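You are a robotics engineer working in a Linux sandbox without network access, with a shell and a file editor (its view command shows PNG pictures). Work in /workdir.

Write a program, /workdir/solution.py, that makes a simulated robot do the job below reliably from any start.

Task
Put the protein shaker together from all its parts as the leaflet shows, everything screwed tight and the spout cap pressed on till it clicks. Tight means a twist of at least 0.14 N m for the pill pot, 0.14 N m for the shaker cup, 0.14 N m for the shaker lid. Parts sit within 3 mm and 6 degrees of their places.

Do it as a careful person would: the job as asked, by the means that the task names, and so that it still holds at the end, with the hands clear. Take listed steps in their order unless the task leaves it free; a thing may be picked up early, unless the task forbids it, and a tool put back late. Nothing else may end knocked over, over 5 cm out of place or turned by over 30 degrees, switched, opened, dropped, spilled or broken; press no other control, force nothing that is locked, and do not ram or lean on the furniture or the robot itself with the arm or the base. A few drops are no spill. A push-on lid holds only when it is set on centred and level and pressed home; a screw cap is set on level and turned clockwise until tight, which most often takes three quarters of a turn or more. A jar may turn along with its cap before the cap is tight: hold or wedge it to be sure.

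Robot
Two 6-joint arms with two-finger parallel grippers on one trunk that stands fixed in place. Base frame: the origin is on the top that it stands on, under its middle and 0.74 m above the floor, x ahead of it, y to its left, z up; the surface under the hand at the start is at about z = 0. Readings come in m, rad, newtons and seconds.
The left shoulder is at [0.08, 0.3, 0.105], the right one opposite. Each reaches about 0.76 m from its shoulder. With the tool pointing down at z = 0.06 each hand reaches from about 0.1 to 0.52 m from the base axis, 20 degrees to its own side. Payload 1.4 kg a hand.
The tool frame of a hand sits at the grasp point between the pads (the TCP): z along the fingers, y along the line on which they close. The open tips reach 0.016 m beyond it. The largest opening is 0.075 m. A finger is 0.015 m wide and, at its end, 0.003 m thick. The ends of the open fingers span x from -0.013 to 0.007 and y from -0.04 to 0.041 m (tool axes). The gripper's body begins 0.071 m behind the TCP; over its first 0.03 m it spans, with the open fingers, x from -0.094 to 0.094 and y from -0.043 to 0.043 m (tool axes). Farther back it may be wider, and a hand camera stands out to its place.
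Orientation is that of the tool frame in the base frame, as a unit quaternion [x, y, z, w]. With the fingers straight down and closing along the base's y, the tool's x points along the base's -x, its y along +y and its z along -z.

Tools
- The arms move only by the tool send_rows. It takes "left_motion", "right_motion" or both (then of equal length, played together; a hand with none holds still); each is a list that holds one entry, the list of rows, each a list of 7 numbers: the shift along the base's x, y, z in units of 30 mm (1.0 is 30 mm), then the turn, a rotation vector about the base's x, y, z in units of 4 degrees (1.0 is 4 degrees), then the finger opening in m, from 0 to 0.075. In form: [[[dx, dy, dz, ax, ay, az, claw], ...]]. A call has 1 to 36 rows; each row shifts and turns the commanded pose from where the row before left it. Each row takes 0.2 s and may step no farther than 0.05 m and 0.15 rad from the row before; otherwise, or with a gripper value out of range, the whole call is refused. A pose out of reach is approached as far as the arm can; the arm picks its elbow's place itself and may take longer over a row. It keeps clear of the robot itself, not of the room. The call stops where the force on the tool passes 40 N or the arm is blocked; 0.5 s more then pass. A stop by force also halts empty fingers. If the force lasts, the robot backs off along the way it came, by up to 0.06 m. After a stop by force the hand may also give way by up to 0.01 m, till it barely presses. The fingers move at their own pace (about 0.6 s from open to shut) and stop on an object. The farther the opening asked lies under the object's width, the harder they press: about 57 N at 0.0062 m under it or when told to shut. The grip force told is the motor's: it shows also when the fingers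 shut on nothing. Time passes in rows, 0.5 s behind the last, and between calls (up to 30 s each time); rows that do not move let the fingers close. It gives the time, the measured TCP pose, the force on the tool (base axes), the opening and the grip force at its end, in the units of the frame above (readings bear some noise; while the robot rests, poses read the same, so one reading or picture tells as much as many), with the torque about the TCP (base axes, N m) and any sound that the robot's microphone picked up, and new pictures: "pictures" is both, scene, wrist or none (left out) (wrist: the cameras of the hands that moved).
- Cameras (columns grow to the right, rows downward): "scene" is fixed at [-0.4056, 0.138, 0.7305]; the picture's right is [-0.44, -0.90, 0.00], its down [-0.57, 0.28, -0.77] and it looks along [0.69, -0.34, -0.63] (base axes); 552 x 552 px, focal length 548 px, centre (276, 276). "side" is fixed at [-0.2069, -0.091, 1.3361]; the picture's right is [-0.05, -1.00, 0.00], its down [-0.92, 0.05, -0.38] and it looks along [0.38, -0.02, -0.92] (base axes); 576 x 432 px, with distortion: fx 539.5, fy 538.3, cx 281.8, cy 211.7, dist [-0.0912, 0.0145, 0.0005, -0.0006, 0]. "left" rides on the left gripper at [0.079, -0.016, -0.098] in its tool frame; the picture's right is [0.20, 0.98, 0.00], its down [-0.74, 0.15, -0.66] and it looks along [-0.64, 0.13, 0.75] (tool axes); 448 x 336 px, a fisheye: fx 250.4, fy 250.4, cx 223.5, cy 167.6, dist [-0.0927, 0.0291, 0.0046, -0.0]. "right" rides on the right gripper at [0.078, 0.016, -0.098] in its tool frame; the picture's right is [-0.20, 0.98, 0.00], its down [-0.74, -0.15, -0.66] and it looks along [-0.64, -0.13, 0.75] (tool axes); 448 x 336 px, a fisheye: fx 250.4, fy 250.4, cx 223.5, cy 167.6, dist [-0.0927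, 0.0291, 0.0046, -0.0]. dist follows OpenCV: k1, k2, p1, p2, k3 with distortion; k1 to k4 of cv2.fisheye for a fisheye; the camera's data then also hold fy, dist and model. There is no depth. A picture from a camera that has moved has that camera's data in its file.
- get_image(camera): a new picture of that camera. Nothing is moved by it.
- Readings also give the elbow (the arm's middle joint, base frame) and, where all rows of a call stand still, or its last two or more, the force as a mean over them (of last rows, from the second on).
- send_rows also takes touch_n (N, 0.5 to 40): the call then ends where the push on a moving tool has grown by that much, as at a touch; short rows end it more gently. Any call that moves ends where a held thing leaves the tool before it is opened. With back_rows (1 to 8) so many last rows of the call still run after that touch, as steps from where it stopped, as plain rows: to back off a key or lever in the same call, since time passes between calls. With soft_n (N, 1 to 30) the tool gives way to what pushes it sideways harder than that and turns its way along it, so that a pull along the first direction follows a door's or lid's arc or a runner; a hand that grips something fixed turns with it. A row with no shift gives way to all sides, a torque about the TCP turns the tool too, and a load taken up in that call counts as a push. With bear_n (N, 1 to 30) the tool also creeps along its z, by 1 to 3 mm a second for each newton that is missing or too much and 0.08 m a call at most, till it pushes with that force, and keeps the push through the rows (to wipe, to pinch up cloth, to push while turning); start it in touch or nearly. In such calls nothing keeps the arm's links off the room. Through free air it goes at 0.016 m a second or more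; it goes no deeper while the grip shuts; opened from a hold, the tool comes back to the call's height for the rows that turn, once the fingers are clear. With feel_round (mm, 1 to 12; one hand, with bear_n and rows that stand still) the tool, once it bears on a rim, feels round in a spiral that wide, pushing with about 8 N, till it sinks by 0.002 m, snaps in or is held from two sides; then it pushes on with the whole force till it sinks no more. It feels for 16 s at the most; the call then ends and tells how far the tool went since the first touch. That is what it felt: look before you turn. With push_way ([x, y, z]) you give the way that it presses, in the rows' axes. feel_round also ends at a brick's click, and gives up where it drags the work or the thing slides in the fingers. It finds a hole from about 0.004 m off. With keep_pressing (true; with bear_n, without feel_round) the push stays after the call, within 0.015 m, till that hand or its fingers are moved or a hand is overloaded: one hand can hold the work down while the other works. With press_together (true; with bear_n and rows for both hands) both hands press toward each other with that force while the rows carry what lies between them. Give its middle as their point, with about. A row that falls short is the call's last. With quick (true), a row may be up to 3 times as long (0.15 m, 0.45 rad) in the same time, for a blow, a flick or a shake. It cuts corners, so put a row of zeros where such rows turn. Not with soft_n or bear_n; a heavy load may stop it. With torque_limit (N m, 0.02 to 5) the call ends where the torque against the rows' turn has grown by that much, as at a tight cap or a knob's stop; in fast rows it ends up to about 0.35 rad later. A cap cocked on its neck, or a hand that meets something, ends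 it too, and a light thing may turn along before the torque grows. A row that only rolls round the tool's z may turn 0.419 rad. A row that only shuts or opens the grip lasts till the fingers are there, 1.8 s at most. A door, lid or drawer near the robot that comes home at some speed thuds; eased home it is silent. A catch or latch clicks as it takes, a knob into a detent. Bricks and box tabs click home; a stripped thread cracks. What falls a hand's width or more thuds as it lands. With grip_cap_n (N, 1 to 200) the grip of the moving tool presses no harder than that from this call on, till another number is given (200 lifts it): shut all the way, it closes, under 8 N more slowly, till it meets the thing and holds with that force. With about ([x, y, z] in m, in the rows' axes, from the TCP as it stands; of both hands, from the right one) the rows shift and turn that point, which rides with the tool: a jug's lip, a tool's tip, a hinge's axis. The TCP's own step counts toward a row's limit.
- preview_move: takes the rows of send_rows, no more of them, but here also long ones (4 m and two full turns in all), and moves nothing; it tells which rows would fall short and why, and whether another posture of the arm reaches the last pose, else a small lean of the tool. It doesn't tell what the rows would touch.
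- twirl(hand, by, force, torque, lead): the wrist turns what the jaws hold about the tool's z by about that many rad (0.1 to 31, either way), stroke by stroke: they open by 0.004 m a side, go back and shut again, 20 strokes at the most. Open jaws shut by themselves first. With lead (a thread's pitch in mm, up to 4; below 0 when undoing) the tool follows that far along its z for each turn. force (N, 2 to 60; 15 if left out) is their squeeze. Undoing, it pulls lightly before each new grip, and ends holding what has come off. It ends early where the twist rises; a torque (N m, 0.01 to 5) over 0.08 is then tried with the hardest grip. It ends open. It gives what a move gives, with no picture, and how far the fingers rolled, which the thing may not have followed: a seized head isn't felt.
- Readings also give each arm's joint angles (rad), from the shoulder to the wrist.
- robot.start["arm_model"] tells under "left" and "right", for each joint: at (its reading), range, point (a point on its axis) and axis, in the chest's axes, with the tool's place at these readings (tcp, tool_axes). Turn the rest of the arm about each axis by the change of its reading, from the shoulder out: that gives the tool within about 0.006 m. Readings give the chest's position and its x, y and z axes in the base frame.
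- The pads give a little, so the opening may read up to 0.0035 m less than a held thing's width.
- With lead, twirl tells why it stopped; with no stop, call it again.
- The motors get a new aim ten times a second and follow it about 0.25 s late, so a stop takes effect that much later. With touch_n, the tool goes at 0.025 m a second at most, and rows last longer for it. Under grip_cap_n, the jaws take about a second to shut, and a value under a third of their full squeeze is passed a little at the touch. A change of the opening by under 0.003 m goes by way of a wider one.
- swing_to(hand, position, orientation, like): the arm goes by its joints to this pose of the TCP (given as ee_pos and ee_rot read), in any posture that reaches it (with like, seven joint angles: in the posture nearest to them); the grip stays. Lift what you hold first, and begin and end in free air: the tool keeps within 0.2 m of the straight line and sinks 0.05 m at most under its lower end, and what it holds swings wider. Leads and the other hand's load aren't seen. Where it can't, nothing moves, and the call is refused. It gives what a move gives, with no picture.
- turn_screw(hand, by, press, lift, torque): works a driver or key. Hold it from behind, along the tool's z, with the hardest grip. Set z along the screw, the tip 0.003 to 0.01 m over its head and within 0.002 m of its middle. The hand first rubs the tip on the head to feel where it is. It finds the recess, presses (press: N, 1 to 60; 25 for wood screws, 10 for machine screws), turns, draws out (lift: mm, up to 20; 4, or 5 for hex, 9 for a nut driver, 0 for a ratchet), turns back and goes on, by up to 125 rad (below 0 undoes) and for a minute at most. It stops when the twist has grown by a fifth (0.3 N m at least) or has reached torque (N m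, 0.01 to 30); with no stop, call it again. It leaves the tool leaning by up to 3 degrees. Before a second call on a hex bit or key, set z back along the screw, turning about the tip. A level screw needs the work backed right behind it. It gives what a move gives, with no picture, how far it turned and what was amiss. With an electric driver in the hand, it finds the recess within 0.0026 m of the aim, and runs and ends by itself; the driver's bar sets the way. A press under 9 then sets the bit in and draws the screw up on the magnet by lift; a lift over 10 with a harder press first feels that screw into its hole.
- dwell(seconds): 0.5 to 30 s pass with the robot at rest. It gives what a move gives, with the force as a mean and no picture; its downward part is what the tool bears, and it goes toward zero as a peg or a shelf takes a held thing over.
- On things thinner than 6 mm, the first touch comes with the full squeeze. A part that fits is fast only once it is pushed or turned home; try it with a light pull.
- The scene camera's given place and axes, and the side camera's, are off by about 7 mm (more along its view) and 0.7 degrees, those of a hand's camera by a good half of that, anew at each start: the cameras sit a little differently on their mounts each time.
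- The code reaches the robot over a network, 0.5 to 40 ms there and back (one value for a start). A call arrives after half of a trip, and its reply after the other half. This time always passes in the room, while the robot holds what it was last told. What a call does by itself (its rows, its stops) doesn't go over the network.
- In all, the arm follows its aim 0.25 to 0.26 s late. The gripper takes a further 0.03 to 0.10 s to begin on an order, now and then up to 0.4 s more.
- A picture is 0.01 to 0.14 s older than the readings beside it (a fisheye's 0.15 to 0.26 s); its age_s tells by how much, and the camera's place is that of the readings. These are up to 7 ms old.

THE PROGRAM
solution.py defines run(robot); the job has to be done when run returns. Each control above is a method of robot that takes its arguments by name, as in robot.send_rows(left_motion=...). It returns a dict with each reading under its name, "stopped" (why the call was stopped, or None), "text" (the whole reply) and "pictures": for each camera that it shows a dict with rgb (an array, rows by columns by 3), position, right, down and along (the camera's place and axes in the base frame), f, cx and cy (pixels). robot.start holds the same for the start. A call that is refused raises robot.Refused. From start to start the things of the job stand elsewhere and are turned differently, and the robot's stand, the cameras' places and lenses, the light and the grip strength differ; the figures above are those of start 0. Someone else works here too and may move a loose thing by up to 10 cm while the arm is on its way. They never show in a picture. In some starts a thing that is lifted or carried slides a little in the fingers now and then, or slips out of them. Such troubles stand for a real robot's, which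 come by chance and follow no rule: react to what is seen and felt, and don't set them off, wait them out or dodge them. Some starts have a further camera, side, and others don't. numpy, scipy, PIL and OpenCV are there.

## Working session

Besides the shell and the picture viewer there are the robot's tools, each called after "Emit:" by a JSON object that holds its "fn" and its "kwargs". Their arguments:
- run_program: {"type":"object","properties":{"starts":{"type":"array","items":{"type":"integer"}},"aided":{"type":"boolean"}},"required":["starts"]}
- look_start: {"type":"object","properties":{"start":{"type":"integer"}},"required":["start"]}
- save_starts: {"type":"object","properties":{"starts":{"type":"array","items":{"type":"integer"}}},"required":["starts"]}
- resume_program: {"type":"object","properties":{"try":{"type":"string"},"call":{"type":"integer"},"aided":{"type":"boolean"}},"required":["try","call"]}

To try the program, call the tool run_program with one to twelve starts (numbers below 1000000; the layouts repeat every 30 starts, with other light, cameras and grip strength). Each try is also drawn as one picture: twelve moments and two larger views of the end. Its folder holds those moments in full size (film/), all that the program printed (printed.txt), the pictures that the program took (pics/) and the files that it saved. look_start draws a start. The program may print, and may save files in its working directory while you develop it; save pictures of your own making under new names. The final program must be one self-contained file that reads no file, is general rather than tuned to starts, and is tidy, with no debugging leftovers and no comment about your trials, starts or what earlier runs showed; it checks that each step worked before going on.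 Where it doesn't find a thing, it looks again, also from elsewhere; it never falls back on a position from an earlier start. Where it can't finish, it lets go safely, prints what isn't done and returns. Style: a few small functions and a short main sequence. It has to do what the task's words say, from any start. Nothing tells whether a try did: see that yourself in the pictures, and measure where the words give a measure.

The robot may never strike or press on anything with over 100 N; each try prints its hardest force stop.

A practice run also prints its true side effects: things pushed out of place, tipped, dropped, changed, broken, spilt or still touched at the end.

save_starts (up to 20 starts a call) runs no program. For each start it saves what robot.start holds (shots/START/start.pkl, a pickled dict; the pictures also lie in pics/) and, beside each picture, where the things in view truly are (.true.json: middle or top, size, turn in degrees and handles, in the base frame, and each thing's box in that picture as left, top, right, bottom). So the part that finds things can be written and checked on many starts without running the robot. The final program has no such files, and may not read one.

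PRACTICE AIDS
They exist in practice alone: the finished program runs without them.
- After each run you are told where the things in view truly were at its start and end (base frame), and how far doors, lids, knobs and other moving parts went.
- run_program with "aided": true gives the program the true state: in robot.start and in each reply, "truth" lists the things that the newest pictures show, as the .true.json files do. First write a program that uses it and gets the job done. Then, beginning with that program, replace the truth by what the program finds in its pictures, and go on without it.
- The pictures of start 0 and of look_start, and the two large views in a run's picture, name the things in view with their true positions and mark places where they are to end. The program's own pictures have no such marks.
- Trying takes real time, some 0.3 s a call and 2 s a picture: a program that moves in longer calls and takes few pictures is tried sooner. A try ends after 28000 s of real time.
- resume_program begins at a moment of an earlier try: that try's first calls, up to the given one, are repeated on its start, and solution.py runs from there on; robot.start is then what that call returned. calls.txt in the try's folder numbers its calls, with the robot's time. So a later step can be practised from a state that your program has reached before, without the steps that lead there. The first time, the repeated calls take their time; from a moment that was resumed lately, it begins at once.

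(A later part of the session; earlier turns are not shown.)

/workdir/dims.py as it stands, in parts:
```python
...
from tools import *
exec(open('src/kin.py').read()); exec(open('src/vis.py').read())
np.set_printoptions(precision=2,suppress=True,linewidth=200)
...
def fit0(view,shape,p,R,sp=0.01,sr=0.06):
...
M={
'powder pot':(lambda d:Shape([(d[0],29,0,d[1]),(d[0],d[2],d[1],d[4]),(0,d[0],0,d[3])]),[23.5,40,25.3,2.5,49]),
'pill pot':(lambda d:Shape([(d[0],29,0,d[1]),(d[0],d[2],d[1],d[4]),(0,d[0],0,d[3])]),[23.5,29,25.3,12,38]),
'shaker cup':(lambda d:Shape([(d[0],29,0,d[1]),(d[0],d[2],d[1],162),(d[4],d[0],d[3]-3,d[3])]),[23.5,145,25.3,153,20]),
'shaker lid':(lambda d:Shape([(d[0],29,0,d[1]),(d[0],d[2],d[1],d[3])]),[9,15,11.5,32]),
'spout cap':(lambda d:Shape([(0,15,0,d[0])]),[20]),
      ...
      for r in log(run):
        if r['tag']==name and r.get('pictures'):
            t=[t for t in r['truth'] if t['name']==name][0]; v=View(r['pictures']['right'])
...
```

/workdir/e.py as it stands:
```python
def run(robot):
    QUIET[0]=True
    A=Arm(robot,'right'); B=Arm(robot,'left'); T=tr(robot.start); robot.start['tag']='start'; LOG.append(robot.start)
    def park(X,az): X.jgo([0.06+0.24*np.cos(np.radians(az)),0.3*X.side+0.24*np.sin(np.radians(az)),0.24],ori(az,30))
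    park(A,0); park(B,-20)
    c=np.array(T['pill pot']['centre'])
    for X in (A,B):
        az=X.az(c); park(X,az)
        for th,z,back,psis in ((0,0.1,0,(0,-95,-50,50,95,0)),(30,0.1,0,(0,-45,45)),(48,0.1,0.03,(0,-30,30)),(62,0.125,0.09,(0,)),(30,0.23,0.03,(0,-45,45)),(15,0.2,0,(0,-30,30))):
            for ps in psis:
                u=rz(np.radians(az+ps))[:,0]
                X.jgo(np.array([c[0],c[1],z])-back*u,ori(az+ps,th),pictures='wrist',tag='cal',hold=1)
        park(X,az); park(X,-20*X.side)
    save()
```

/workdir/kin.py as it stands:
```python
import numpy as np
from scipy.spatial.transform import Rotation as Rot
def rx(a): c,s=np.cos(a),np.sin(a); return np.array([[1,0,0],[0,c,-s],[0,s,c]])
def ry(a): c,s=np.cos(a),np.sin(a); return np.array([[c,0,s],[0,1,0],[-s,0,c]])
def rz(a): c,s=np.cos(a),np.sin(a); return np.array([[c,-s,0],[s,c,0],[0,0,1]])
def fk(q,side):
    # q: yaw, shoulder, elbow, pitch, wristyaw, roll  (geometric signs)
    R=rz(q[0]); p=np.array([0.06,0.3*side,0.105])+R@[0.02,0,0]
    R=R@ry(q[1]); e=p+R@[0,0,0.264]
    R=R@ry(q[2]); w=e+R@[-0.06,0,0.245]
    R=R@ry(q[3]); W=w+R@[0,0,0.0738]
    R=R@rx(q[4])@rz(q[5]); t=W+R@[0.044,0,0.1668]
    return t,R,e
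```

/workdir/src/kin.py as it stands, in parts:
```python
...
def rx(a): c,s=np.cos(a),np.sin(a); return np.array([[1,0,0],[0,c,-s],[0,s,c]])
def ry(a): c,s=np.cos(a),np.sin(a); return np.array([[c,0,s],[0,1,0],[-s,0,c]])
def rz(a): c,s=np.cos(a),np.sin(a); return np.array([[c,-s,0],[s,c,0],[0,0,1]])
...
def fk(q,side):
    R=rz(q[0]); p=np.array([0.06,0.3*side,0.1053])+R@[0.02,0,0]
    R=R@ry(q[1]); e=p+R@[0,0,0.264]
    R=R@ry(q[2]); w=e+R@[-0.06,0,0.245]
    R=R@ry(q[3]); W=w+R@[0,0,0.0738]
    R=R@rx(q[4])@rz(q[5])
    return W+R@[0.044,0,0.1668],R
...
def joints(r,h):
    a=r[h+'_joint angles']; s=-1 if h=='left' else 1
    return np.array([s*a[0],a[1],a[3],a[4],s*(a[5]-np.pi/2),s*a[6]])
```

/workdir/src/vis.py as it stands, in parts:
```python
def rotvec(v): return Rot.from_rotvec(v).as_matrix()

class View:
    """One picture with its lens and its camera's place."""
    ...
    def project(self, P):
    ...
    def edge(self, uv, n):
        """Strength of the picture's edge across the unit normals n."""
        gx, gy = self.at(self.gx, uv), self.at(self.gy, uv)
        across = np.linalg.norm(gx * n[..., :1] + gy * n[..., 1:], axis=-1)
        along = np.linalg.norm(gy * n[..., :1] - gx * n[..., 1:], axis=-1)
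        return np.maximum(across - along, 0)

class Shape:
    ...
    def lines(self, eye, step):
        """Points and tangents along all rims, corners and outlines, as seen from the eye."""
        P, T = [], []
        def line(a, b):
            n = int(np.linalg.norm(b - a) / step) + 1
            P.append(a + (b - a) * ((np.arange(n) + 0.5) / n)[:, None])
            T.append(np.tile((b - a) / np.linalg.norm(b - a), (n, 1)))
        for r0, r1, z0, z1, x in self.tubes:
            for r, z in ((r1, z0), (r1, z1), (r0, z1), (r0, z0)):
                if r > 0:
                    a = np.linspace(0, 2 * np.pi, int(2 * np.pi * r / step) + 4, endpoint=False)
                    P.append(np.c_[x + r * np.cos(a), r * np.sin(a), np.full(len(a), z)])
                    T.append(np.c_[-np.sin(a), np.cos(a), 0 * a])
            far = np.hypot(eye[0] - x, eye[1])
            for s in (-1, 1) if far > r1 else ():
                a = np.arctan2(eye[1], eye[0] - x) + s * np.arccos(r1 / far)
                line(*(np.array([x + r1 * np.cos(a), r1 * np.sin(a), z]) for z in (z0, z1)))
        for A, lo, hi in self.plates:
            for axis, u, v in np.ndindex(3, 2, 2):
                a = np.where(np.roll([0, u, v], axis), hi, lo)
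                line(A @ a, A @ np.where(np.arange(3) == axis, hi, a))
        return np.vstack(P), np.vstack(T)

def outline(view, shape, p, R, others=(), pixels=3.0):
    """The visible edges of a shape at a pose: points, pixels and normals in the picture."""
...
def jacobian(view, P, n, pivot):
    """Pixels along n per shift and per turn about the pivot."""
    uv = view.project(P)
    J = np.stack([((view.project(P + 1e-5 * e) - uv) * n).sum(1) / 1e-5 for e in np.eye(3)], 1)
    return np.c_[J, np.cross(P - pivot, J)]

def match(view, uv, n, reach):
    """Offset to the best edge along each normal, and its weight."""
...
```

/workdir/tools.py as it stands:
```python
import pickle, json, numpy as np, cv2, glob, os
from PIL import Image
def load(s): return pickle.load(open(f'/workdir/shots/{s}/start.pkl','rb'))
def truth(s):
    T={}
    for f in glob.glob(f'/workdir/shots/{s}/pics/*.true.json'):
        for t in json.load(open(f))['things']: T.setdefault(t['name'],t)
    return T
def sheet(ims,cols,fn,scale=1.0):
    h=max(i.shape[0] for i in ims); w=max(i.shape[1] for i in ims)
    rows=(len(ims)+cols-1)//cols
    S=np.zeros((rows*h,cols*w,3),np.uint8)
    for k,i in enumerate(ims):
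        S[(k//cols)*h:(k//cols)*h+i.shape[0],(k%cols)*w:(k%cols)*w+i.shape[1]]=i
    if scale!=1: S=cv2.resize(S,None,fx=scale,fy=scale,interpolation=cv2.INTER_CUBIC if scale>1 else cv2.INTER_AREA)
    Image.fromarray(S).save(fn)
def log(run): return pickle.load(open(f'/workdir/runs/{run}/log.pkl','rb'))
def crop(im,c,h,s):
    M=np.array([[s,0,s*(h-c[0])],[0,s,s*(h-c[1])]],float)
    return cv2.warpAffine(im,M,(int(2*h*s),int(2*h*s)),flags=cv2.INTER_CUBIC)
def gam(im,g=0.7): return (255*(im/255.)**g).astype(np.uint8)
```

```bash
cd /workdir && cat > cal.py <<'EOF'
from dims import *
np.set_printoptions(precision=1,suppress=True,linewidth=220)
X=np.array([(7.3,21.2,-44.9),(7.4,7.4,-12),(7.2,5.9,-3.2),(7.2,2.8,14.7),(7.3,0.4,17.3),(-6.1,-0.3,13.4),(-44.9,1.9,-30)])/1e3
def pose(r,h): return np.array(r[h+'_ee_pos']),Rot.from_quat(r[h+'_ee_rot']).as_matrix()
def toolview(r,h):
    v=View(r['pictures'][h]); p,R=pose(r,h); v.p=(v.p-p)@R; v.R=R.T@v.R; return v
def fpts(w):
    P=[];T=[]
    for sg in (-1,1):
      for a,b in zip(X,X[1:]):
        n=int(np.linalg.norm(b-a)/0.001)+1; u=(np.arange(n)+0.5)/n
        P.append((a+(b-a)*u[:,None]+[0,w/2,0])*[1,sg,1]); T.append(np.tile((b-a)*[1,sg,1],(len(u),1)))
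    return np.vstack(P),np.vstack(T)
def fgeom(v,w,x):
    P,T=fpts(w); P=P@rotvec(x[3:]).T+x[:3]; uv=v.project(P); t=v.project(P+1e-3*T)-uv
    return P,uv,np.c_[-t[:,1],t[:,0]]/np.linalg.norm(t,axis=1)[:,None]
def fingerfit(v,w,x=None):
    if x is None:
        g=np.stack(np.meshgrid(*[np.arange(-0.011,0.0111,0.001)]*3),-1).reshape(-1,3)
        x=np.zeros(6); P,uv,n=fgeom(v,w,x); e=v.edge(v.project(P[None,::3]+g[:,None]),n[None,::3]); x[:3]=g[(e/(e+6*v.noise)).mean(1).argmax()]
    x=x.copy()
    for it in range(8):
        P,uv,n=fgeom(v,w,x); o,wt=match(v,uv,n,3 if it<3 else 2); wt=wt/(1+(o/0.7)**2)*0.3; J=jacobian(v,P,n,0); L=np.array([0.004**-2]*3+[0.007**-2]*3)
        x+=np.linalg.solve(J.T@(J*wt[:,None])+np.diag(L),J.T@(wt*o)-L*x)
    return x
D={}
ims=[]
for run in ('009_start4','009_start34','009_start64'):
  L=log(run)
  for h in ('right','left'):
    R_=[r for r in L if r['tag']=='cal' and r['hand']==h and r.get('pictures')]
    xs=[]; x=None
    for r in R_: x=fingerfit(toolview(r,h),r[h+'_width'],x); xs.append(x)
    xs=np.array(xs); print(run,h,'finger',xs.mean(0)*1e3,xs.std(0)*1e3)
    cp=np.array([toolview(r,h).p for r in R_]); cR=Rot.from_matrix([toolview(r,h).R for r in R_]); print('  mount',cp.mean(0)*1e3,cp.std(0)*1e3,(cR*cR.mean().inv()).as_rotvec().std(0)*1e3)
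    x=xs.mean(0); Q=rotvec(x[3:]); mp=Q.T@(cp.mean(0)-x[:3]); mR=Q.T@cR.mean().as_matrix()
    out=[]
    for r in R_:
        t=[t for t in r['truth'] if t['name']=='pill pot']
        if not t: continue
        v=View(r['pictures'][h]); p,R=pose(r,h); v.p=p+R@mp; v.R=R@mR
        c=np.array(t[0]['centre'])*[1,1,0]; sh=M['pill pot'][0]([23,28,24.6,11.5,37.3])
        f=fit0(v,sh,c,np.eye(3)); top=np.array([0,0,0.025])
        q=joints(r,h); print('   ',np.degrees(q),'dp',(f[0]+f[1]@top-c-top)*1e3,'tilt',np.degrees(f[1][:2,2]),round(f[2],2))
        out.append((q,p,R,c,f[0],f[1],f[2],r['pictures'][h]))
    D[run,h]=(mp,mR,out)
pickle.dump(D,open('cal.pkl','wb'))
EOF
python3 cal.py
```

```text
009_start4 right finger [ 3.7  2.1  2.6  2.3 -0.8 -0.6] [0.3 0.2 0.2 1.  1.2 0.6]
  mount [ 79.1  16.2 -97. ] [0.3 0.2 0.2] [1.5 1.4 1. ]
    [48.2 26.5 77.3 76.1  0.1  0.2] dp [-2.7 -0.4  1.4] tilt [ 0.8 -0.8] 0.75
    [40.9 16.9 91.  72.5  0.  87.2] dp [1.7 1.6 1.9] tilt [ 0.8 -0.8] 0.67
    [42.9 23.8 81.5 74.7  0.  45.2] dp [-2.2  2.8  2.1] tilt [ 0.8 -0.6] 0.71
    [ 53.1  23.5  81.7  74.8   0.  -44.8] dp [-3.7 -2.2  1.8] tilt [ 0.5 -0.4] 0.73
    [ 55.2  16.7  91.1  72.5  -0.1 -87.6] dp [-1.5 -3.3  1.3] tilt [ 0.5 -0.4] 0.75
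    [48.2 27.1 76.7 76.2  0.  -0.1] dp [-3.  -0.4  1.4] tilt [ 0.7 -0.6] 0.76
    [ 48.   -0.6 113.3  37.6  -0.2   0. ] dp [-3.3  2.2  1.9] tilt [ 1.9 -2.3] 0.6
    [ 53.8   4.8 106.5  48.2  22.4  46.2] dp [-0.5  5.4  1.6] tilt [ 2.3 -2.1] 0.59
    [ 42.5   4.7 106.7  48.6 -22.6 -46.3] dp [-4.5 -1.9  2.5] tilt [ 2.2 -1. ] 0.65
    [ 47.8 -21.5 138.4  15.4  -0.7  -0.5] dp [-2.8  3.5  1.5] tilt [ 4.2 -1.4] 0.66
    [ 62.6 -14.  131.3  23.8  31.   33.1] dp [-1.2  5.6  1.2] tilt [ 3.1 -2.6] 0.61
    [ 33.6 -13.7 131.1  24.3 -31.3 -33.1] dp [-3.8  1.2  1.4] tilt [3.9 0.2] 0.69
    [ 48.2 -51.4 153.6  15.9  -0.1  -0.3] dp [-4.4  4.5  2.1] tilt [ 2.9 -2.4] 0.81
    [48.2 -4.4 86.9 67.   0.  -0.3] dp [-6.6  4.8  1.3] tilt [ 0.3 -1.1] 0.67
    [58.1  4.9 75.7 80.6 23.6 50.7] dp [-3.1  8.   2.9] tilt [-1.  -1.2] 0.67
    [ 38.1   5.   75.8  80.9 -23.9 -50.7] dp [-8.7 -6.2  9.2] tilt [ 0.2 -1. ] 0.66
    [48.  15.1 69.  80.6 -0.4 -0.4] dp [-5.2  3.3  0.5] tilt [ 1.5 -0.8] 0.75
    [48.  16.  67.8 82.8  6.8 28.6] dp [-1.9  4.1  0.4] tilt [ 0.9 -1.1] 0.73
    [ 48.1  16.3  67.5  83.3  -7.3 -29.1] dp [-6.3  1.   1.3] tilt [1.9 0.5] 0.77
009_start4 left finger [ 4.9  6.1 -2.8  0.   0.8 -0. ] [0.5 0.4 0.3 1.2 0.7 1.3]
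  mount [ 78.5 -15.9 -97.6] [0.5 0.4 0.2] [1.7 1.4 1.1]
    [-61.9  31.6  69.7  78.4   0.2  88.3] dp [  0.2 -11.1   8.2] tilt [-1.9  1.2] 0.51
    [-61.7  32.5  68.1  79.2   0.2  84.3] dp [  1.3 -10.1   7.6] tilt [-2.1  1.7] 0.44
    [-61.7  32.5  68.1  79.2   0.2  84.3] dp [  1.3 -10.2   7.7] tilt [-2.2  1.9] 0.46
    [-49.5  32.   69.4  78.9   0.2 -88.6] dp [  1.3 -10.6   6.1] tilt [-1.7  1.9] 0.67
    [-55.6  13.6  97.5  39.4   0.1  -0.8] dp [  0.7 -13.7   8.8] tilt [-1.5  0.5] 0.47
    [-51.   18.8  89.3  51.3  21.9  44.6] dp [  2.1 -10.8   6.7] tilt [-1.6  1.7] 0.48
    [-60.1  18.7  89.8  51.2 -21.6 -45.5] dp [ -1.2 -13.6  10.1] tilt [-1.   2.8] 0.49
    [-55.7  -5.8 126.7  11.6  -0.1  -0.8] dp [  0.6 -10.2  14.2] tilt [-1.9  3. ] 0.63
    [-44.3   0.5 118.9  20.8  29.2  30. ] dp [ 1.9 -8.5 10.9] tilt [-1.6  2.4] 0.64
    [-66.9   0.1 119.3  21.  -28.9 -30.8] dp [ -1.6 -13.3  13.5] tilt [0.7 1.7] 0.53
    [-55.6 -30.3 146.9   2.   -0.   -0.7] dp [ 0.5 -8.  18.2] tilt [-1.   2.6] 0.67
    [-55.7  10.   71.8  67.9   0.4  -0.4] dp [  7.2 -18.4   1.8] tilt [-2.1  2.7] 0.62
    [-47.2  21.1  56.   84.2  23.6  48.8] dp [  7.1 -16.3   4.2] tilt [-0.6  3.1] 0.61
    [-63.9  20.7  56.3  83.8 -23.1 -49.3] dp [  2.  -17.6  10.4] tilt [-2.9  2.1] 0.57
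009_start34 right finger [-0.2 -0.7  4.7 -2.1 -1.3  1.5] [0.4 0.2 0.2 1.  0.8 0.7]
  mount [ 79.   16.1 -96.9] [0.4 0.2 0.2] [0.9 1.3 0.8]
    [48.2 26.9 76.8 76.2  0.1  0.1] dp [-2.5 -1.3  0.3] tilt [ 1.1 -0.5] 0.78
    [41.  16.9 91.  72.4  0.  87.3] dp [1.6 1.4 1.8] tilt [ 0.5 -0.8] 0.72
    [43.  23.7 81.6 74.7  0.  45.1] dp [-2.6  2.8  1.1] tilt [ 0.8 -0.4] 0.72
    [ 53.3  23.5  81.9  74.7   0.  -44.6] dp [-4.  -2.2  0.4] tilt [ 0.7 -0.3] 0.77
    [ 55.5  16.9  91.1  72.3   0.  -87.4] dp [-2.  -3.4  1.4] tilt [ 0.5 -0.2] 0.76
    [48.2 26.6 77.3 75.8 -0.1 -0.3] dp [-2.9 -0.4  1. ] tilt [ 0.8 -0.7] 0.78
    [ 48.3  -0.6 113.4  37.5   0.    0.1] dp [-3.9  3.5  1.7] tilt [ 1.7 -2.3] 0.68
    [ 53.8   4.7 106.5  48.5  22.3  46.4] dp [-0.5  5.7  1.4] tilt [ 2.7 -2.5] 0.6
    [ 42.5   4.8 106.4  48.7 -22.5 -46.3] dp [-4.5 -1.2  1.1] tilt [ 2.9 -0.8] 0.72
    [ 48.1 -21.7 138.4  15.5  -0.2  -0.3] dp [-2.1  4.4  1.3] tilt [ 4.  -1.3] 0.7
    [ 62.5 -14.  131.3  23.8  30.8  32.7] dp [-1.   5.5  0.5] tilt [ 2.  -2.9] 0.68
    [ 33.8 -13.9 131.1  24.3 -31.  -33.2] dp [-3.1  1.5  1.8] tilt [3.3 0.4] 0.7
    [ 48.  -51.2 153.5  15.9  -0.4  -0.3] dp [-4.8  4.5  2.6] tilt [ 3.1 -2.6] 0.85
    [48.  -4.5 87.  67.1 -0.2 -0.3] dp [-6.   5.8  0.1] tilt [-0.  -0.3] 0.72
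    [58.3  4.9 75.9 80.4 23.9 50.6] dp [-1.3  8.8  0.6] tilt [-1.  -0.4] 0.66
    [ 38.1   5.2  75.6  81.  -23.9 -51.1] dp [-8.6 -0.6  1.6] tilt [ 1.4 -0.6] 0.78
    [48.2 15.1 69.3 80.5 -0.2 -0.3] dp [-5.9  3.7  1.4] tilt [ 1.3 -0.8] 0.81
    [48.1 16.2 67.7 83.   7.1 28.9] dp [-2.3  4.6  0.4] tilt [ 0.5 -0.6] 0.77
    [ 48.2  16.1  68.   83.   -7.2 -28.7] dp [-7.   0.9  0.9] tilt [ 1.1 -0.8] 0.77
009_start34 left finger [-2.7  1.   3.9  5.4  1.3 -2.5] [0.5 0.5 0.3 0.8 0.7 0.6]
  mount [ 78.3 -15.8 -97.7] [0.6 0.5 0.3] [1.  1.2 1. ]
    [-61.9  31.7  69.6  78.6   0.1  88.3] dp [  0.2 -11.9   7.1] tilt [-1.6  1.4] 0.44
    [-61.8  32.2  68.7  78.9   0.1  86.9] dp [  0.5 -10.8   7.5] tilt [-2.1  1.7] 0.46
    [-61.7  32.2  68.8  78.7   0.1  85.8] dp [  1.5 -10.2   7.2] tilt [-2.1  1.8] 0.41
    [-49.6  31.2  70.3  78.3   0.1 -88.8] dp [  1.2 -10.8   5.9] tilt [-1.5  1.8] 0.64
    [-55.7  13.2  98.1  39.   -0.   -0.9] dp [  0.3 -13.8   8.2] tilt [-1.1  2. ] 0.45
    [-50.9  18.8  89.2  51.6  22.4  45. ] dp [  1.  -11.5   6.1] tilt [-1.7  1.3] 0.45
    [-60.3  18.6  89.9  51.  -21.8 -45.8] dp [ -0.  -13.4   8.9] tilt [-1.   2.2] 0.49
    [-55.6  -6.1 127.   11.4   0.2  -0.9] dp [  1.3 -11.4  13.4] tilt [-1.5  3.9] 0.59
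    [-44.2   0.2 119.1  21.1  29.3  30.1] dp [ 2.3 -9.4  9.4] tilt [-1.1  0.1] 0.67
    [-66.9   0.  119.6  20.7 -28.6 -30.6] dp [ -0.8 -13.9  13. ] tilt [1.  2.5] 0.52
    [-55.5 -30.9 147.3   1.9   0.2  -0.8] dp [ 0.5 -8.6 17.9] tilt [-0.9  2.2] 0.66
    [-55.6   9.6  72.1  67.8   0.5  -0.1] dp [  5.6 -16.7   5. ] tilt [-1.5  3.5] 0.58
    [-47.3  20.8  56.   84.   23.8  48.5] dp [  5.4 -12.9  10. ] tilt [2.9 8. ] 0.67
    [-64.1  20.2  56.9  83.5 -23.4 -49.3] dp [ 13.4 -20.1  -5.3] tilt [-1.5  1.7] 0.56
009_start64 right finger [-1.6  0.4  0.4  2.8 -3.3  2. ] [0.3 0.2 0.3 1.1 0.9 0.8]
  mount [ 79.1  16.3 -97.1] [0.3 0.2 0.2] [1.2 1.  0.8]
    [48.  26.7 76.8 76.3  0.   0.1] dp [-2.7 -0.1  1.5] tilt [ 0.6 -0.6] 0.8
    [40.9 16.7 91.  72.3  0.  87.6] dp [1.9 1.3 1.6] tilt [ 0.6 -0.8] 0.72
    [43.  23.3 82.  74.6  0.  45.1] dp [-1.6  2.4  1.6] tilt [ 0.7 -0.4] 0.75
    [ 53.2  23.4  82.1  74.5   0.1 -44.6] dp [-3.6 -1.5  2.1] tilt [ 0.4 -0.7] 0.72
    [ 55.3  16.8  91.1  72.4   0.  -87.5] dp [-2.  -2.9  1.9] tilt [ 0.4 -0.7] 0.78
    [48.2 27.2 76.5 76.3  0.  -0.1] dp [-3.7 -0.   1.7] tilt [ 0.7 -0.3] 0.8
    [ 48.2  -0.4 113.   38.    0.    0.2] dp [-4.1  3.8  2. ] tilt [ 1.6 -2.4] 0.7
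    [ 53.8   4.6 106.7  48.2  22.3  46.6] dp [-0.2  5.9  2. ] tilt [ 2.  -1.9] 0.63
    [ 42.3   4.8 106.5  48.6 -22.6 -46.5] dp [-4.5 -0.6  2.1] tilt [3.1 1. ] 0.72
    [ 48.2 -21.5 138.1  15.8  -0.2  -0.2] dp [-3.2  3.8  2. ] tilt [ 3.9 -1.7] 0.68
    [ 62.4 -13.9 131.2  23.9  30.9  32.9] dp [-1.6  5.9  1.5] tilt [ 2.3 -3.2] 0.68
    [ 33.7 -13.6 130.9  24.3 -31.2 -33.2] dp [-3.8 -4.2 -3.1] tilt [ 3.4 -0.6] 0.81
    [ 47.3 -51.1 153.2  16.2  -1.4  -0.6] dp [-3.3  0.3 -1.7] tilt [ 4.  -2.3] 0.85
    [48.2 -4.4 86.7 67.3 -0.2  0. ] dp [-2.9 -0.2 -4. ] tilt [ 1.4 -1.5] 0.81
    [58.2  5.  75.8 80.6 23.7 50.9] dp [ 2.4  1.8 -2.3] tilt [-0.4 -1.9] 0.76
    [ 38.    5.4  75.3  81.2 -23.9 -51. ] dp [-5.6 -5.8 -5.5] tilt [ 1.2 -1.2] 0.8
    [48.1 15.3 68.8 80.6 -0.2 -0.4] dp [-3.2 -2.7 -2.7] tilt [ 0.5 -1.2] 0.82
    [48.2 16.1 67.8 83.   7.3 29.1] dp [-0.5 -2.2 -2.5] tilt [ 0.8 -1.1] 0.79
    [ 48.1  16.2  67.6  83.1  -7.5 -29. ] dp [-4.8 -6.  -2.7] tilt [ 0.6 -1. ] 0.85
009_start64 left finger [-4.6 -4.1  0.8  2.9 -1.1  1. ] [0.2 0.5 0.3 1.  0.9 1. ]
  mount [ 78.2 -16.4 -97.6] [0.2 0.5 0.3] [0.8 0.8 1. ]
    [-61.8  31.5  70.   78.4   0.1  88.2] dp [  0.6 -11.4   9.7] tilt [-1.1  2.2] 0.8
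    [-61.7  32.3  68.7  78.7   0.1  85.7] dp [  1.6 -10.1   9.4] tilt [-1.1  2.3] 0.8
    [-61.7  32.7  68.1  79.    0.1  84.6] dp [  1.7 -10.3   9.3] tilt [-1.2  2.3] 0.8
    [-49.8  31.4  70.3  78.3   0.1 -88.9] dp [  2.1 -10.5   9.3] tilt [-1.4  1.3] 0.42
    [-55.7  13.3  98.   39.2  -0.1  -0.8] dp [ -0.6 -11.9  12. ] tilt [-0.3  1.3] 0.72
    [-51.1  18.2  90.3  50.6  22.1  44.8] dp [ 1.8 -9.5  9.8] tilt [-1.3  2.2] 0.73
    [-60.6  18.5  90.1  51.  -22.1 -45.1] dp [  0.6 -13.1  11.1] tilt [-1.4  2.9] 0.78
    [-55.9  -6.  126.7  11.8  -0.3  -0.7] dp [-0.7 -8.5 15.5] tilt [-0.2  2.4] 0.84
    [-44.3   0.1 119.6  20.3  29.4  30.2] dp [ 2.5 -8.  11.6] tilt [-0.2  0.1] 0.8
    [-67.1  -0.1 119.8  20.6 -28.6 -30.2] dp [ -1.9 -12.2  14.5] tilt [0.2 3.8] 0.9
    [-55.6 -30.8 147.4   1.7  -0.   -0.2] dp [-1.2 -7.2 19.3] tilt [-0.4  3.7] 0.85
    [-55.7   9.2  72.9  67.2   0.4   0.1] dp [  6.8 -15.5   9.1] tilt [-1.9  3.2] 0.79
    [-47.4  20.5  56.6  83.8  23.7  49. ] dp [  6.6 -10.9   7.3] tilt [-1.2  2.4] 0.76
    [-64.3  20.2  57.3  83.4 -23.5 -49.4] dp [  7.3 -17.9   9. ] tilt [-2.4  3.2] 0.82
```

```bash
cd /workdir && cat > cal2.py <<'EOF'
from dims import *
from scipy.optimize import least_squares
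np.set_printoptions(precision=2,suppress=True,linewidth=220)
D=pickle.load(open('cal.pkl','rb'))
def frames(q,side):
    R=rz(q[0]); o=np.array([0.06,0.3*side,0.1053]); p=o+R@[0.02,0,0]; ax=[np.array([0,0,1.]),R[:,1],R[:,1],R[:,1]]
    R=R@ry(q[1]); e=p+R@[0,0,0.264]
    R=R@ry(q[2]); w=e+R@[-0.06,0,0.245]
    R=R@ry(q[3]); W=w+R@[0,0,0.0738]; ax.append(R[:,0])
    R=R@rx(q[4])@rz(q[5]); ax.append(R[:,2])
    return np.array([o,p,e,w,W,W]),np.array(ax),W+R@[0.044,0,0.1668],R
def grav(q,side):
    O,A,t,R=frames(q,side)
    C=[(1,(O[1]+O[2])/2,1.2),(2,(O[2]+O[3])/2,0.9),(3,(O[3]+O[4])/2,0.4),(4,O[4]+R[:,2]*0.02,0.4),(5,O[4]+R@[0.02,0,0.08],0.6)]
    return np.array([sum(m*A[j]@np.cross(c-O[j],[0,0,-9.81]) for k,c,m in C if k>=j) for j in range(6)])
sh=M['pill pot'][0]([23,28,24.6,11.5,37.3])
def obsinfo(pic,p,R,mp,mR,fp,fR):
    v=View(pic); v.p=p+R@mp; v.R=R@mR
    P,uv,n=outline(v,sh,fp,fR); o,w=match(v,uv,n,1.5); w=w/(1+(o/0.5)**2)
    piv=fp+fR@[0,0,0.025]; J=jacobian(v,P,n,piv)[:,:5]; H=J.T@(J*w[:,None])/0.3**2/10
    C=np.linalg.inv(H)+np.diag([0.0004**2]*3+[0.003**2]*2)
    return np.linalg.cholesky(np.linalg.inv(C)).T,piv
for h,side in (('right',-1),('left',1)):
  for runs in (('009_start4',),('009_start34',),('009_start64',)):
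    O=[]
    for run in runs:
        mp,mR,out=D[run,h]
        for q,p,R,c,fp,fR,sc,pic in out:
            if run=='009_start64' and h=='right' and abs(c[0]-0.292)<0.01 and False: continue
            W,piv=obsinfo(pic,p,R,mp,mR,fp,fR); O.append((q,p,R,c,piv,fR[:,2],W,grav(q,side)))
    def res(x,raw=False):
        r=[]
        for q,p,R,c,piv,ax,W,g in O:
            p0,R0=fk(q,side); p1,R1=fk(q+x[:6]+x[6:12]*g+x[12:18]*np.tanh(g/0.1),side); Q=R1@R0.T
            d=p1+Q@(piv-p0)-c-[0,0,0.025]; a=Q@ax
            e=np.r_[d,-a[1],a[0]]; r.append(e*[1e3,1e3,1e3,57,57] if raw else W@e)
        if raw: return np.array(r)
        return np.r_[np.ravel(r),x[:6]/0.03,x[6:12]/S1,x[12:18]/S2]
    for S1,S2 in ((1e-6,1e-6),(0.02,1e-6),(0.02,0.01)):
        f=least_squares(res,np.zeros(18),loss='soft_l1',x_scale=np.r_[[0.03]*6,[S1]*6,[S2]*6])
        print(h,runs,'cost %.0f'%f.cost,'off',np.degrees(f.x[:6]),'k',f.x[6:12]*1e3,'play',np.degrees(f.x[12:]),'mad',np.median(np.abs(res(f.x,True)),0))
print(np.array([o[-1] for o in O]))
EOF
python3 cal2.py
```

```text
right ('009_start4',) cost 72 off [ 0.53 -0.28  0.72 -0.72  0.59 -3.78] k [-0. -0.  0.  0. -0.  0.] play [-0. -0.  0.  0. -0.  0.] mad [0.52 0.68 0.31 0.35 0.26]
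right ('009_start4',) cost 63 off [ 0.45 -0.43  0.63 -0.73  0.51 -3.76] k [-0.    0.61 -0.22  8.06 -0.27 -0.01] play [ 0. -0.  0.  0.  0. -0.] mad [0.42 0.53 0.4  0.46 0.27]
right ('009_start4',) cost 58 off [ 0.45 -0.53  0.04 -0.79  0.5  -3.78] k [ -0.     0.8    2.43  -0.35 -10.75  -0.01] play [ 0.   -0.07  0.    0.19  0.11 -0.  ] mad [0.3  0.46 0.41 0.59 0.22]
right ('009_start34',) cost 76 off [ 0.51 -0.32  0.67 -0.63  0.58 -4.04] k [ 0. -0.  0.  0. -0.  0.] play [ 0. -0.  0.  0. -0.  0.] mad [0.64 0.49 0.35 0.44 0.37]
right ('009_start34',) cost 61 off [ 0.53 -0.35  0.54 -0.62  0.61 -3.88] k [-0.    0.34 -0.23  8.94 -3.42  0.05] play [-0.  0.  0.  0.  0.  0.] mad [0.41 0.44 0.32 0.38 0.39]
right ('009_start34',) cost 59 off [ 0.52 -0.38  0.08 -0.65  0.6  -3.9 ] k [-0.    0.39  1.61  3.55 -9.44  0.04] play [-0.   -0.02  0.01  0.12  0.06  0.01] mad [0.45 0.35 0.28 0.43 0.37]
right ('009_start64',) cost 81 off [ 0.36 -0.28  0.75 -0.72  0.35 -4.08] k [ 0. -0.  0.  0. -0.  0.] play [-0. -0.  0.  0. -0.  0.] mad [1.02 0.5  0.42 0.39 0.47]
right ('009_start64',) cost 67 off [ 0.3  -0.31  0.74 -0.72  0.27 -4.04] k [  0.     0.27  -0.46   6.59 -10.19   0.02] play [-0.  0.  0.  0. -0.  0.] mad [0.61 0.44 0.5  0.47 0.37]
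right ('009_start64',) cost 63 off [ 0.33 -0.29  0.25 -0.76  0.3  -4.09] k [ 0.    0.19  1.54 -0.96 -8.37 -0.02] play [ 0.   -0.05  0.03  0.18 -0.02 -0.  ] mad [0.68 0.35 0.25 0.46 0.41]
left ('009_start4',) cost 78 off [0.92 0.88 0.25 1.5  0.49 1.06] k [ 0. -0.  0.  0. -0. -0.] play [-0.  0.  0.  0. -0. -0.] mad [0.68 0.92 0.93 0.52 0.44]
left ('009_start4',) cost 69 off [0.97 1.44 1.18 1.45 0.54 1.05] k [  0.    -1.24  -3.74   5.66 -10.33  -0.01] play [-0.  0.  0.  0. -0. -0.] mad [0.77 0.91 0.71 0.39 0.5 ]
left ('009_start4',) cost 67 off [0.97 1.5  1.07 1.3  0.53 0.93] k [-0.   -1.84 -3.21 -4.85 -7.66 -0.03] play [ 0.    0.13  0.1   0.35 -0.04 -0.  ] mad [0.75 0.63 0.92 0.56 0.57]
left ('009_start34',) cost 80 off [1.05 0.51 0.66 1.2  0.63 0.97] k [ 0. -0.  0.  0. -0. -0.] play [-0.  0.  0.  0. -0. -0.] mad [0.68 0.81 1.04 0.27 0.33]
left ('009_start34',) cost 72 off [1.03 1.11 3.16 0.93 0.55 0.92] k [ 0.   -1.57 -8.73  9.42 -4.73 -0.07] play [-0.  0.  0.  0.  0. -0.] mad [0.55 0.83 0.67 0.35 0.34]
left ('009_start34',) cost 71 off [1.02 1.13 3.07 0.85 0.52 0.86] k [ 0.   -1.97 -8.78  4.04 -7.43 -0.06] play [ 0.    0.11  0.17  0.17  0.02 -0.01] mad [0.53 0.67 0.72 0.28 0.3 ]
left ('009_start64',) cost 59 off [0.94 0.57 0.52 1.51 0.7  1.65] k [-0. -0.  0.  0. -0. -0.] play [-0.  0.  0.  0. -0. -0.] mad [1.79 0.65 0.6  0.47 0.73]
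left ('009_start64',) cost 50 off [1.01 1.35 0.85 1.58 0.81 1.73] k [ -0.    -1.62  -1.55  -2.68 -13.74  -0.03] play [-0.  0.  0.  0. -0. -0.] mad [1.26 0.57 0.48 0.41 0.75]
left ('009_start64',) cost 50 off [1.02 1.25 0.74 1.54 0.81 1.72] k [ 0.   -1.71 -1.3  -4.85 -7.34 -0.02] play [-0.    0.11  0.08  0.07 -0.06 -0.  ] mad [1.21 0.51 0.55 0.44 0.74]
[[ 0.    8.5   4.57 -0.    0.12 -0.  ]
 [ 0.    8.59  4.57 -0.    0.12 -0.  ]
 [ 0.    8.62  4.56 -0.01  0.12 -0.  ]
 [ 0.    8.48  4.57 -0.   -0.12 -0.  ]
 [ 0.    6.86  5.14  0.6  -0.    0.  ]
 [ 0.    7.33  4.99  0.42 -0.12 -0.  ]
 [ 0.    7.36  4.97  0.41  0.12 -0.  ]
 [ 0.    4.56  5.35  0.97  0.    0.  ]
 [ 0.    5.22  5.21  0.81 -0.17  0.  ]
 [ 0.    5.19  5.2   0.8   0.16  0.  ]
 [ 0.    1.81  5.66  1.19 -0.    0.  ]
 [ 0.    6.08  4.88  0.62 -0.    0.  ]
 [ 0.    7.11  4.48  0.39 -0.13  0.  ]
 [ 0.    7.09  4.49  0.39  0.13  0.  ]]
```

```bash
cd /workdir
mkdir -p old && mv src/kin.py src/vis.py exp_core.py e.py kin.py old/ && sed -i "s#src/kin.py#old/kin.py#; s#src/vis.py#old/vis.py#" dims.py
cat > src/1_geometry.py <<'EOF'
"""Puts a protein shaker together with two arms. Lengths are in m and poses are 4 x 4 matrices."""
from collections import namedtuple

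import cv2
import numpy as np
from numpy.linalg import inv, norm
from scipy.sparse.csgraph import dijkstra
from scipy.spatial.transform import Rotation

X, Y, Z = range(3)
MM, DEG = 0.001, np.pi / 180


class Trouble(Exception):
    """A step did not go as it should."""


# ---------------------------------------------------------------- geometry

def turn(axis, angle):
    T = np.zeros(np.shape(angle) + (4, 4)) + np.eye(4)
    i, j = (axis + 1) % 3, (axis + 2) % 3
    T[..., i, i] = T[..., j, j] = np.cos(angle)
    T[..., j, i], T[..., i, j] = np.sin(angle), -np.sin(angle)
    return T


def shift(x=0.0, y=0.0, z=0.0):
    T = np.zeros(np.broadcast(x, y, z).shape + (4, 4)) + np.eye(4)
    T[..., X, 3], T[..., Y, 3], T[..., Z, 3] = x, y, z
    return T


def frame(position, axes):
    T = shift(*position)
    T[:3, :3] = axes
    return T


def nudge(twist, pivot):
    """The motion that turns about a pivot by twist[3:] and shifts by twist[:3]."""
    return frame(pivot + twist[:3], Rotation.from_rotvec(twist[3:]).as_matrix()) @ shift(*-pivot)


def difference(A, B):
    """The shift and the rotation vector that lead from pose A to pose B."""
    return np.r_[B[:3, 3] - A[:3, 3], Rotation.from_matrix(B[:3, :3] @ A[:3, :3].T).as_rotvec()]


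def apply(T, points):
    return points @ np.swapaxes(T[..., :3, :3], -1, -2) + (T[..., None, :3, 3] if T.ndim > 2 else T[:3, 3])


def heading(T):
    """Where the x axis of a pose points, seen from above."""
    return np.arctan2(-T[..., X, Y], T[..., Y, Y])


def upright(T):
    return shift(*T[:3, 3]) @ turn(Z, heading(T))


def grid(*axes):
    return np.stack(np.meshgrid(*axes, indexing='ij'), -1).reshape(-1, len(axes))


class Shape:
    """A solid of upright tubes (r in, r out, z0, z1, x) and boxes (pose, low corner, high corner)."""

    def __init__(self, tubes=(), boxes=()):
        self.tubes, self.boxes = np.reshape(tubes, (-1, 5)), list(boxes)

    def hides(self, points, eye, gap):
        """Whether the solid, shrunk by the gap, lies between each point and the eye."""
        d = np.where(np.abs(eye - points) < 1e-9, 1e-9, eye - points)
        hit = np.zeros(len(points), bool)
        for r0, r1, z0, z1, x in self.tubes:
            ends = (np.array([[z0 + gap], [z1 - gap]]) - points[:, Z]) / d[:, Z]
            t0, t1 = np.maximum(ends.min(0), 0), np.minimum(ends.max(0), 1)
            a = points[:, :2] - [x, 0]
            nearest = np.clip(-(a * d[:, :2]).sum(1) / (d[:, :2]**2).sum(1), t0, t1)
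            first, last, least = (norm(a + t[:, None] * d[:, :2], axis=1) for t in (t0, t1, nearest))
            hit |= (t0 < t1) & (least < r1 - gap) & (np.maximum(first, last) > r0 + gap * (r0 > 0))
        for T, low, high in self.boxes:
            ends = (np.array([[low + gap], [high - gap]]) - apply(inv(T), points)) / (d @ T[:3, :3] + 1e-12)
            hit |= np.maximum(ends.min(0).max(1), 0) < np.minimum(ends.max(0).min(1), 1)
        return hit

    def lines(self, eye, step):
        """Points and tangents along all rims, corners and outlines, as seen from the eye."""
        found = []
        for r0, r1, z0, z1, x in self.tubes:
            for r, z in grid([r0, r1] if r0 else [r1], [z0, z1]):
                a = np.linspace(0, 2 * np.pi, int(2 * np.pi * r / step) + 4, endpoint=False)
                found.append((np.c_[x + r * np.cos(a), r * np.sin(a), z + 0 * a], np.c_[-np.sin(a), np.cos(a), 0 * a]))
            far = np.hypot(eye[X] - x, eye[Y])
            for side in (-1, 1) if far > r1 else ():
                a = np.arctan2(eye[Y], eye[X] - x) + side * np.arccos(r1 / far)
                found.append(line(*(np.array([x + r1 * np.cos(a), r1 * np.sin(a), z]) for z in (z0, z1)), step))
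        for T, low, high in self.boxes:
            for axis, u, v in np.ndindex(3, 2, 2):
                ends = [np.where(np.roll([end, u, v], axis), high, low) for end in (0, 1)]
                found.append(line(*apply(T, np.array(ends)), step))
        return map(np.vstack, zip(*found))


def line(a, b, step):
    """Points and tangents along a straight edge."""
    n = int(norm(b - a) / step) + 1
    return a + np.outer((np.arange(n) + 0.5) / n, b - a), np.tile((b - a) / norm(b - a), (n, 1))


def solid(tubes, fins=()):
    """A shape from sizes in mm: tubes (r in, r out, z0, z1[, x]) and fins (degrees, r0, r1, half width, z0, z1)."""
    return Shape([np.array((tube + (0,))[:5]) * MM for tube in tubes],
                 [(turn(Z, a * DEG), np.array([r0, -w, z0]) * MM, np.array([r1, w, z1]) * MM)
                  for a, r0, r1, w, z0, z1 in fins])


# ---------------------------------------------------------------- kinematics

AXES = (Z, Y, Y, Y, X, Z)
LINKS = shift(np.array([0.02, 0, -0.06, 0, 0, 0.044]), 0, np.array([0, 0.264, 0.245, 0.0738, 0, 0.1668]))
LOWEST = np.array([-2.5, -1.0, 0.3, -1.536, -1.536, -2.059])
HIGHEST = np.array([2.5, 2.059, 3.054, 1.536, 1.536, 2.059])
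OPEN = 0.075

# The outline of a finger in the tool frame, y counted from its inner face.
FINGER = np.array([(7.3, 21.2, -44.9), (7.4, 7.4, -12), (7.2, 5.9, -3.2), (7.2, 2.8, 14.7), (7.3, 0.4, 17.3),
                   (-6.1, -0.3, 13.4), (-44.9, 1.9, -30)]) * MM

# Balls (x, y, z, radius) that cover a finger, the rest of the right hand, and the links by their joints' frames.
FINGER_BALLS = np.array([(1, 2, 9, 7), (-4, 3, -5, 11), (-22, 4, -24, 13), (-1, 10, -30, 12), (-44, 5, -47, 15),
                         (-8, 12, -55, 16), (-68, 5, -66, 13)]) * MM
HAND_BALLS = np.array([(x, y, -83, 14) for x in (-83, -5) for y in (-32, 0, 32)]
                      + [(-44, 0, -105, 36), (-44, 0, -140, 34), (79, 16, -98, 20), (45, 10, -122, 20),
                         (5, 0, -125, 24)]) * MM
LINK_BALLS = {0: np.array([(0, 0, -60, 55), (20, 0, 0, 55)]) * MM,
              1: np.array([(0, 0, z, 42) for z in (66, 132, 198, 264)]) * MM,
              2: np.array([(-60, 0, z, 36) for z in (40, 92, 143, 194, 245)]) * MM,
              3: np.array([(0, 0, 74, 36), (-40, 0, 70, 36)]) * MM}


def chain(q, base):
    """The frames of the six joints and, last, of the tool."""
    frames, T = [], base
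    for k, axis in enumerate(AXES):
        frames.append(T @ turn(axis, q[..., k]))
        T = frames[-1] @ LINKS[k]
    return frames + [T]


def angles(T, base):
    """The joint angles that put the tool at a pose; NaN where it is too far."""
    wrist = inv(base) @ T @ inv(LINKS[5])
    yaw = np.arctan2(wrist[..., Y, 3], wrist[..., X, 3])
    M = inv(LINKS[0]) @ turn(Z, -yaw) @ wrist
    pitch = (np.arctan2(M[..., X, Z], M[..., Z, Z]) + 1) % (2 * np.pi) - 1
    r, z = M[..., X, 3] - LINKS[3, Z, 3] * np.sin(pitch), M[..., Z, 3] - LINKS[3, Z, 3] * np.cos(pitch)
    upper, fore, crank = LINKS[1, Z, 3], norm(LINKS[2, :3, 3]), np.arctan2(-LINKS[2, X, 3], LINKS[2, Z, 3])
    cos = (r**2 + z**2 - upper**2 - fore**2) / (2 * upper * fore)
    bend = np.arccos(np.where(np.abs(cos) < 1, cos, np.nan))
    lift = np.arctan2(r, z) - np.arctan2(fore * np.sin(bend), upper + fore * cos)
    return np.stack([yaw, lift, bend + crank, pitch - lift - bend - crank,
                     -np.arcsin(M[..., Y, Z]), np.arctan2(M[..., Y, X], M[..., Y, Y])], -1)

EOF
cat > ov.py <<'EOF'
from tools import *
exec(open('src/1_geometry.py').read())
import dims
def balls(q,side,w):
    F=chain(q,shift(0.06,0.3*side,0.1053))
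    hand=np.vstack([HAND_BALLS*[1,-side,1,1]]+[(FINGER_BALLS+[0,w/2,0,0])*[1,s,1,1] for s in (-1,1)])
    return np.vstack([np.c_[apply(F[k],b[:,:3]),b[:,3]] for k,b in {**LINK_BALLS,6:hand}.items()])
ims=[]
for s,cam in ((4,'side'),(9,'side'),(17,'scene'),(21,'scene'),(12,'scene'),(25,'side')):
    d=load(s); v=dims.View(d['pictures'][cam]); im=gam(cv2.resize(v.rgb,None,fx=2,fy=2,interpolation=cv2.INTER_CUBIC),0.55).copy()
    for h,side in (('left',1),('right',-1)):
        for b in balls(dims.joints(d,h),side,0.075):
            u=v.project(b[:3])*2; cv2.circle(im,(int(u[0]),int(u[1])),int(2*v.f[0]*b[3]/((b[:3]-v.p)@v.R[:,2])),(255,255,0),1)
    for z in np.arange(0,0.9,0.1):
        u=v.project(np.array([0,0,z]))*2
        if np.abs(u).max()<3000: cv2.circle(im,(int(u[0]),int(u[1])),3,(255,0,0),-1)
    ims.append(im)
sheet(ims,3,'v/a.png',0.58)
EOF
python3 ov.py
```

```text
mv: will not overwrite just-created 'old/kin.py' with 'kin.py'
Traceback (most recent call last):
  File "/workdir/ov.py", line 3, in <module>
    import dims
  File "/workdir/dims.py", line 3, in <module>
    exec(open('src/kin.py').read()); exec(open('src/vis.py').read())
         ~~~~^^^^^^^^^^^^^^
FileNotFoundError: [Errno 2] No such file or directory: 'src/kin.py'
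```

View /workdir/v/a.png

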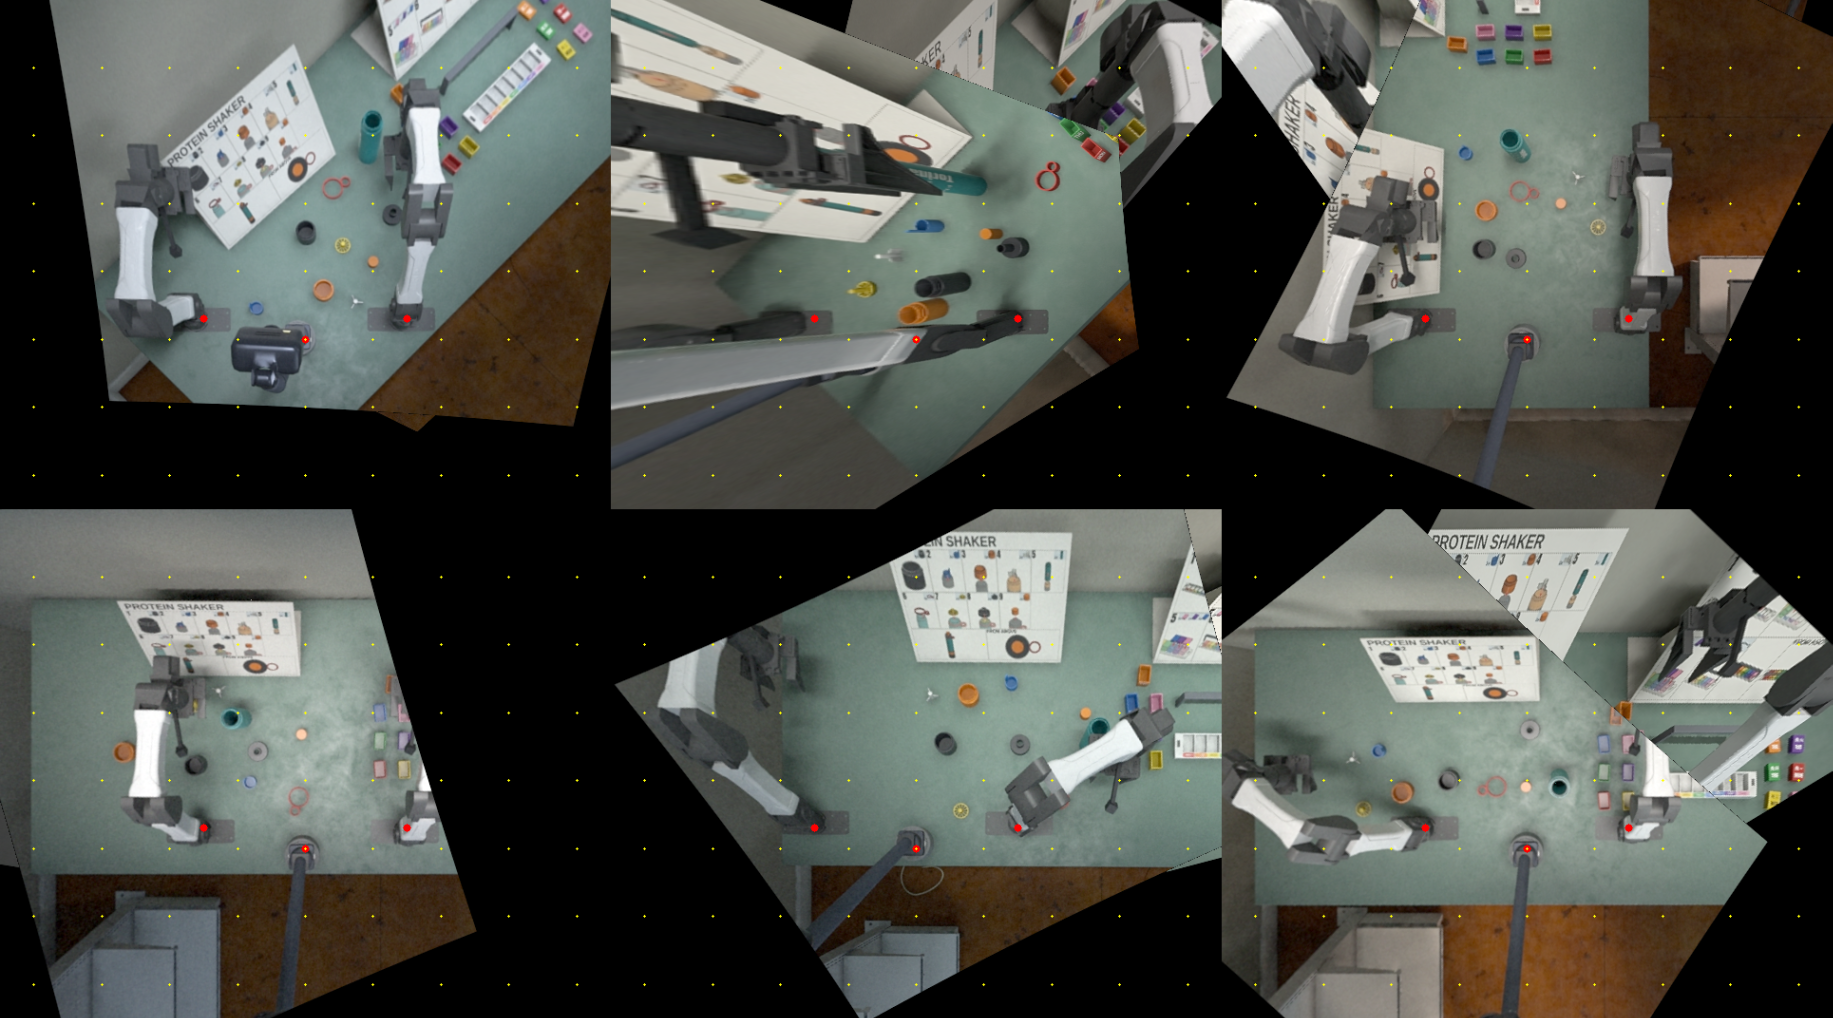

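```bash
cd /workdir && rm -f kin.py && sed -i "s#src/kin.py#old/kin.py#; s#src/vis.py#old/vis.py#" dims.py && python3 ov.py
```

```text
(no output)
```

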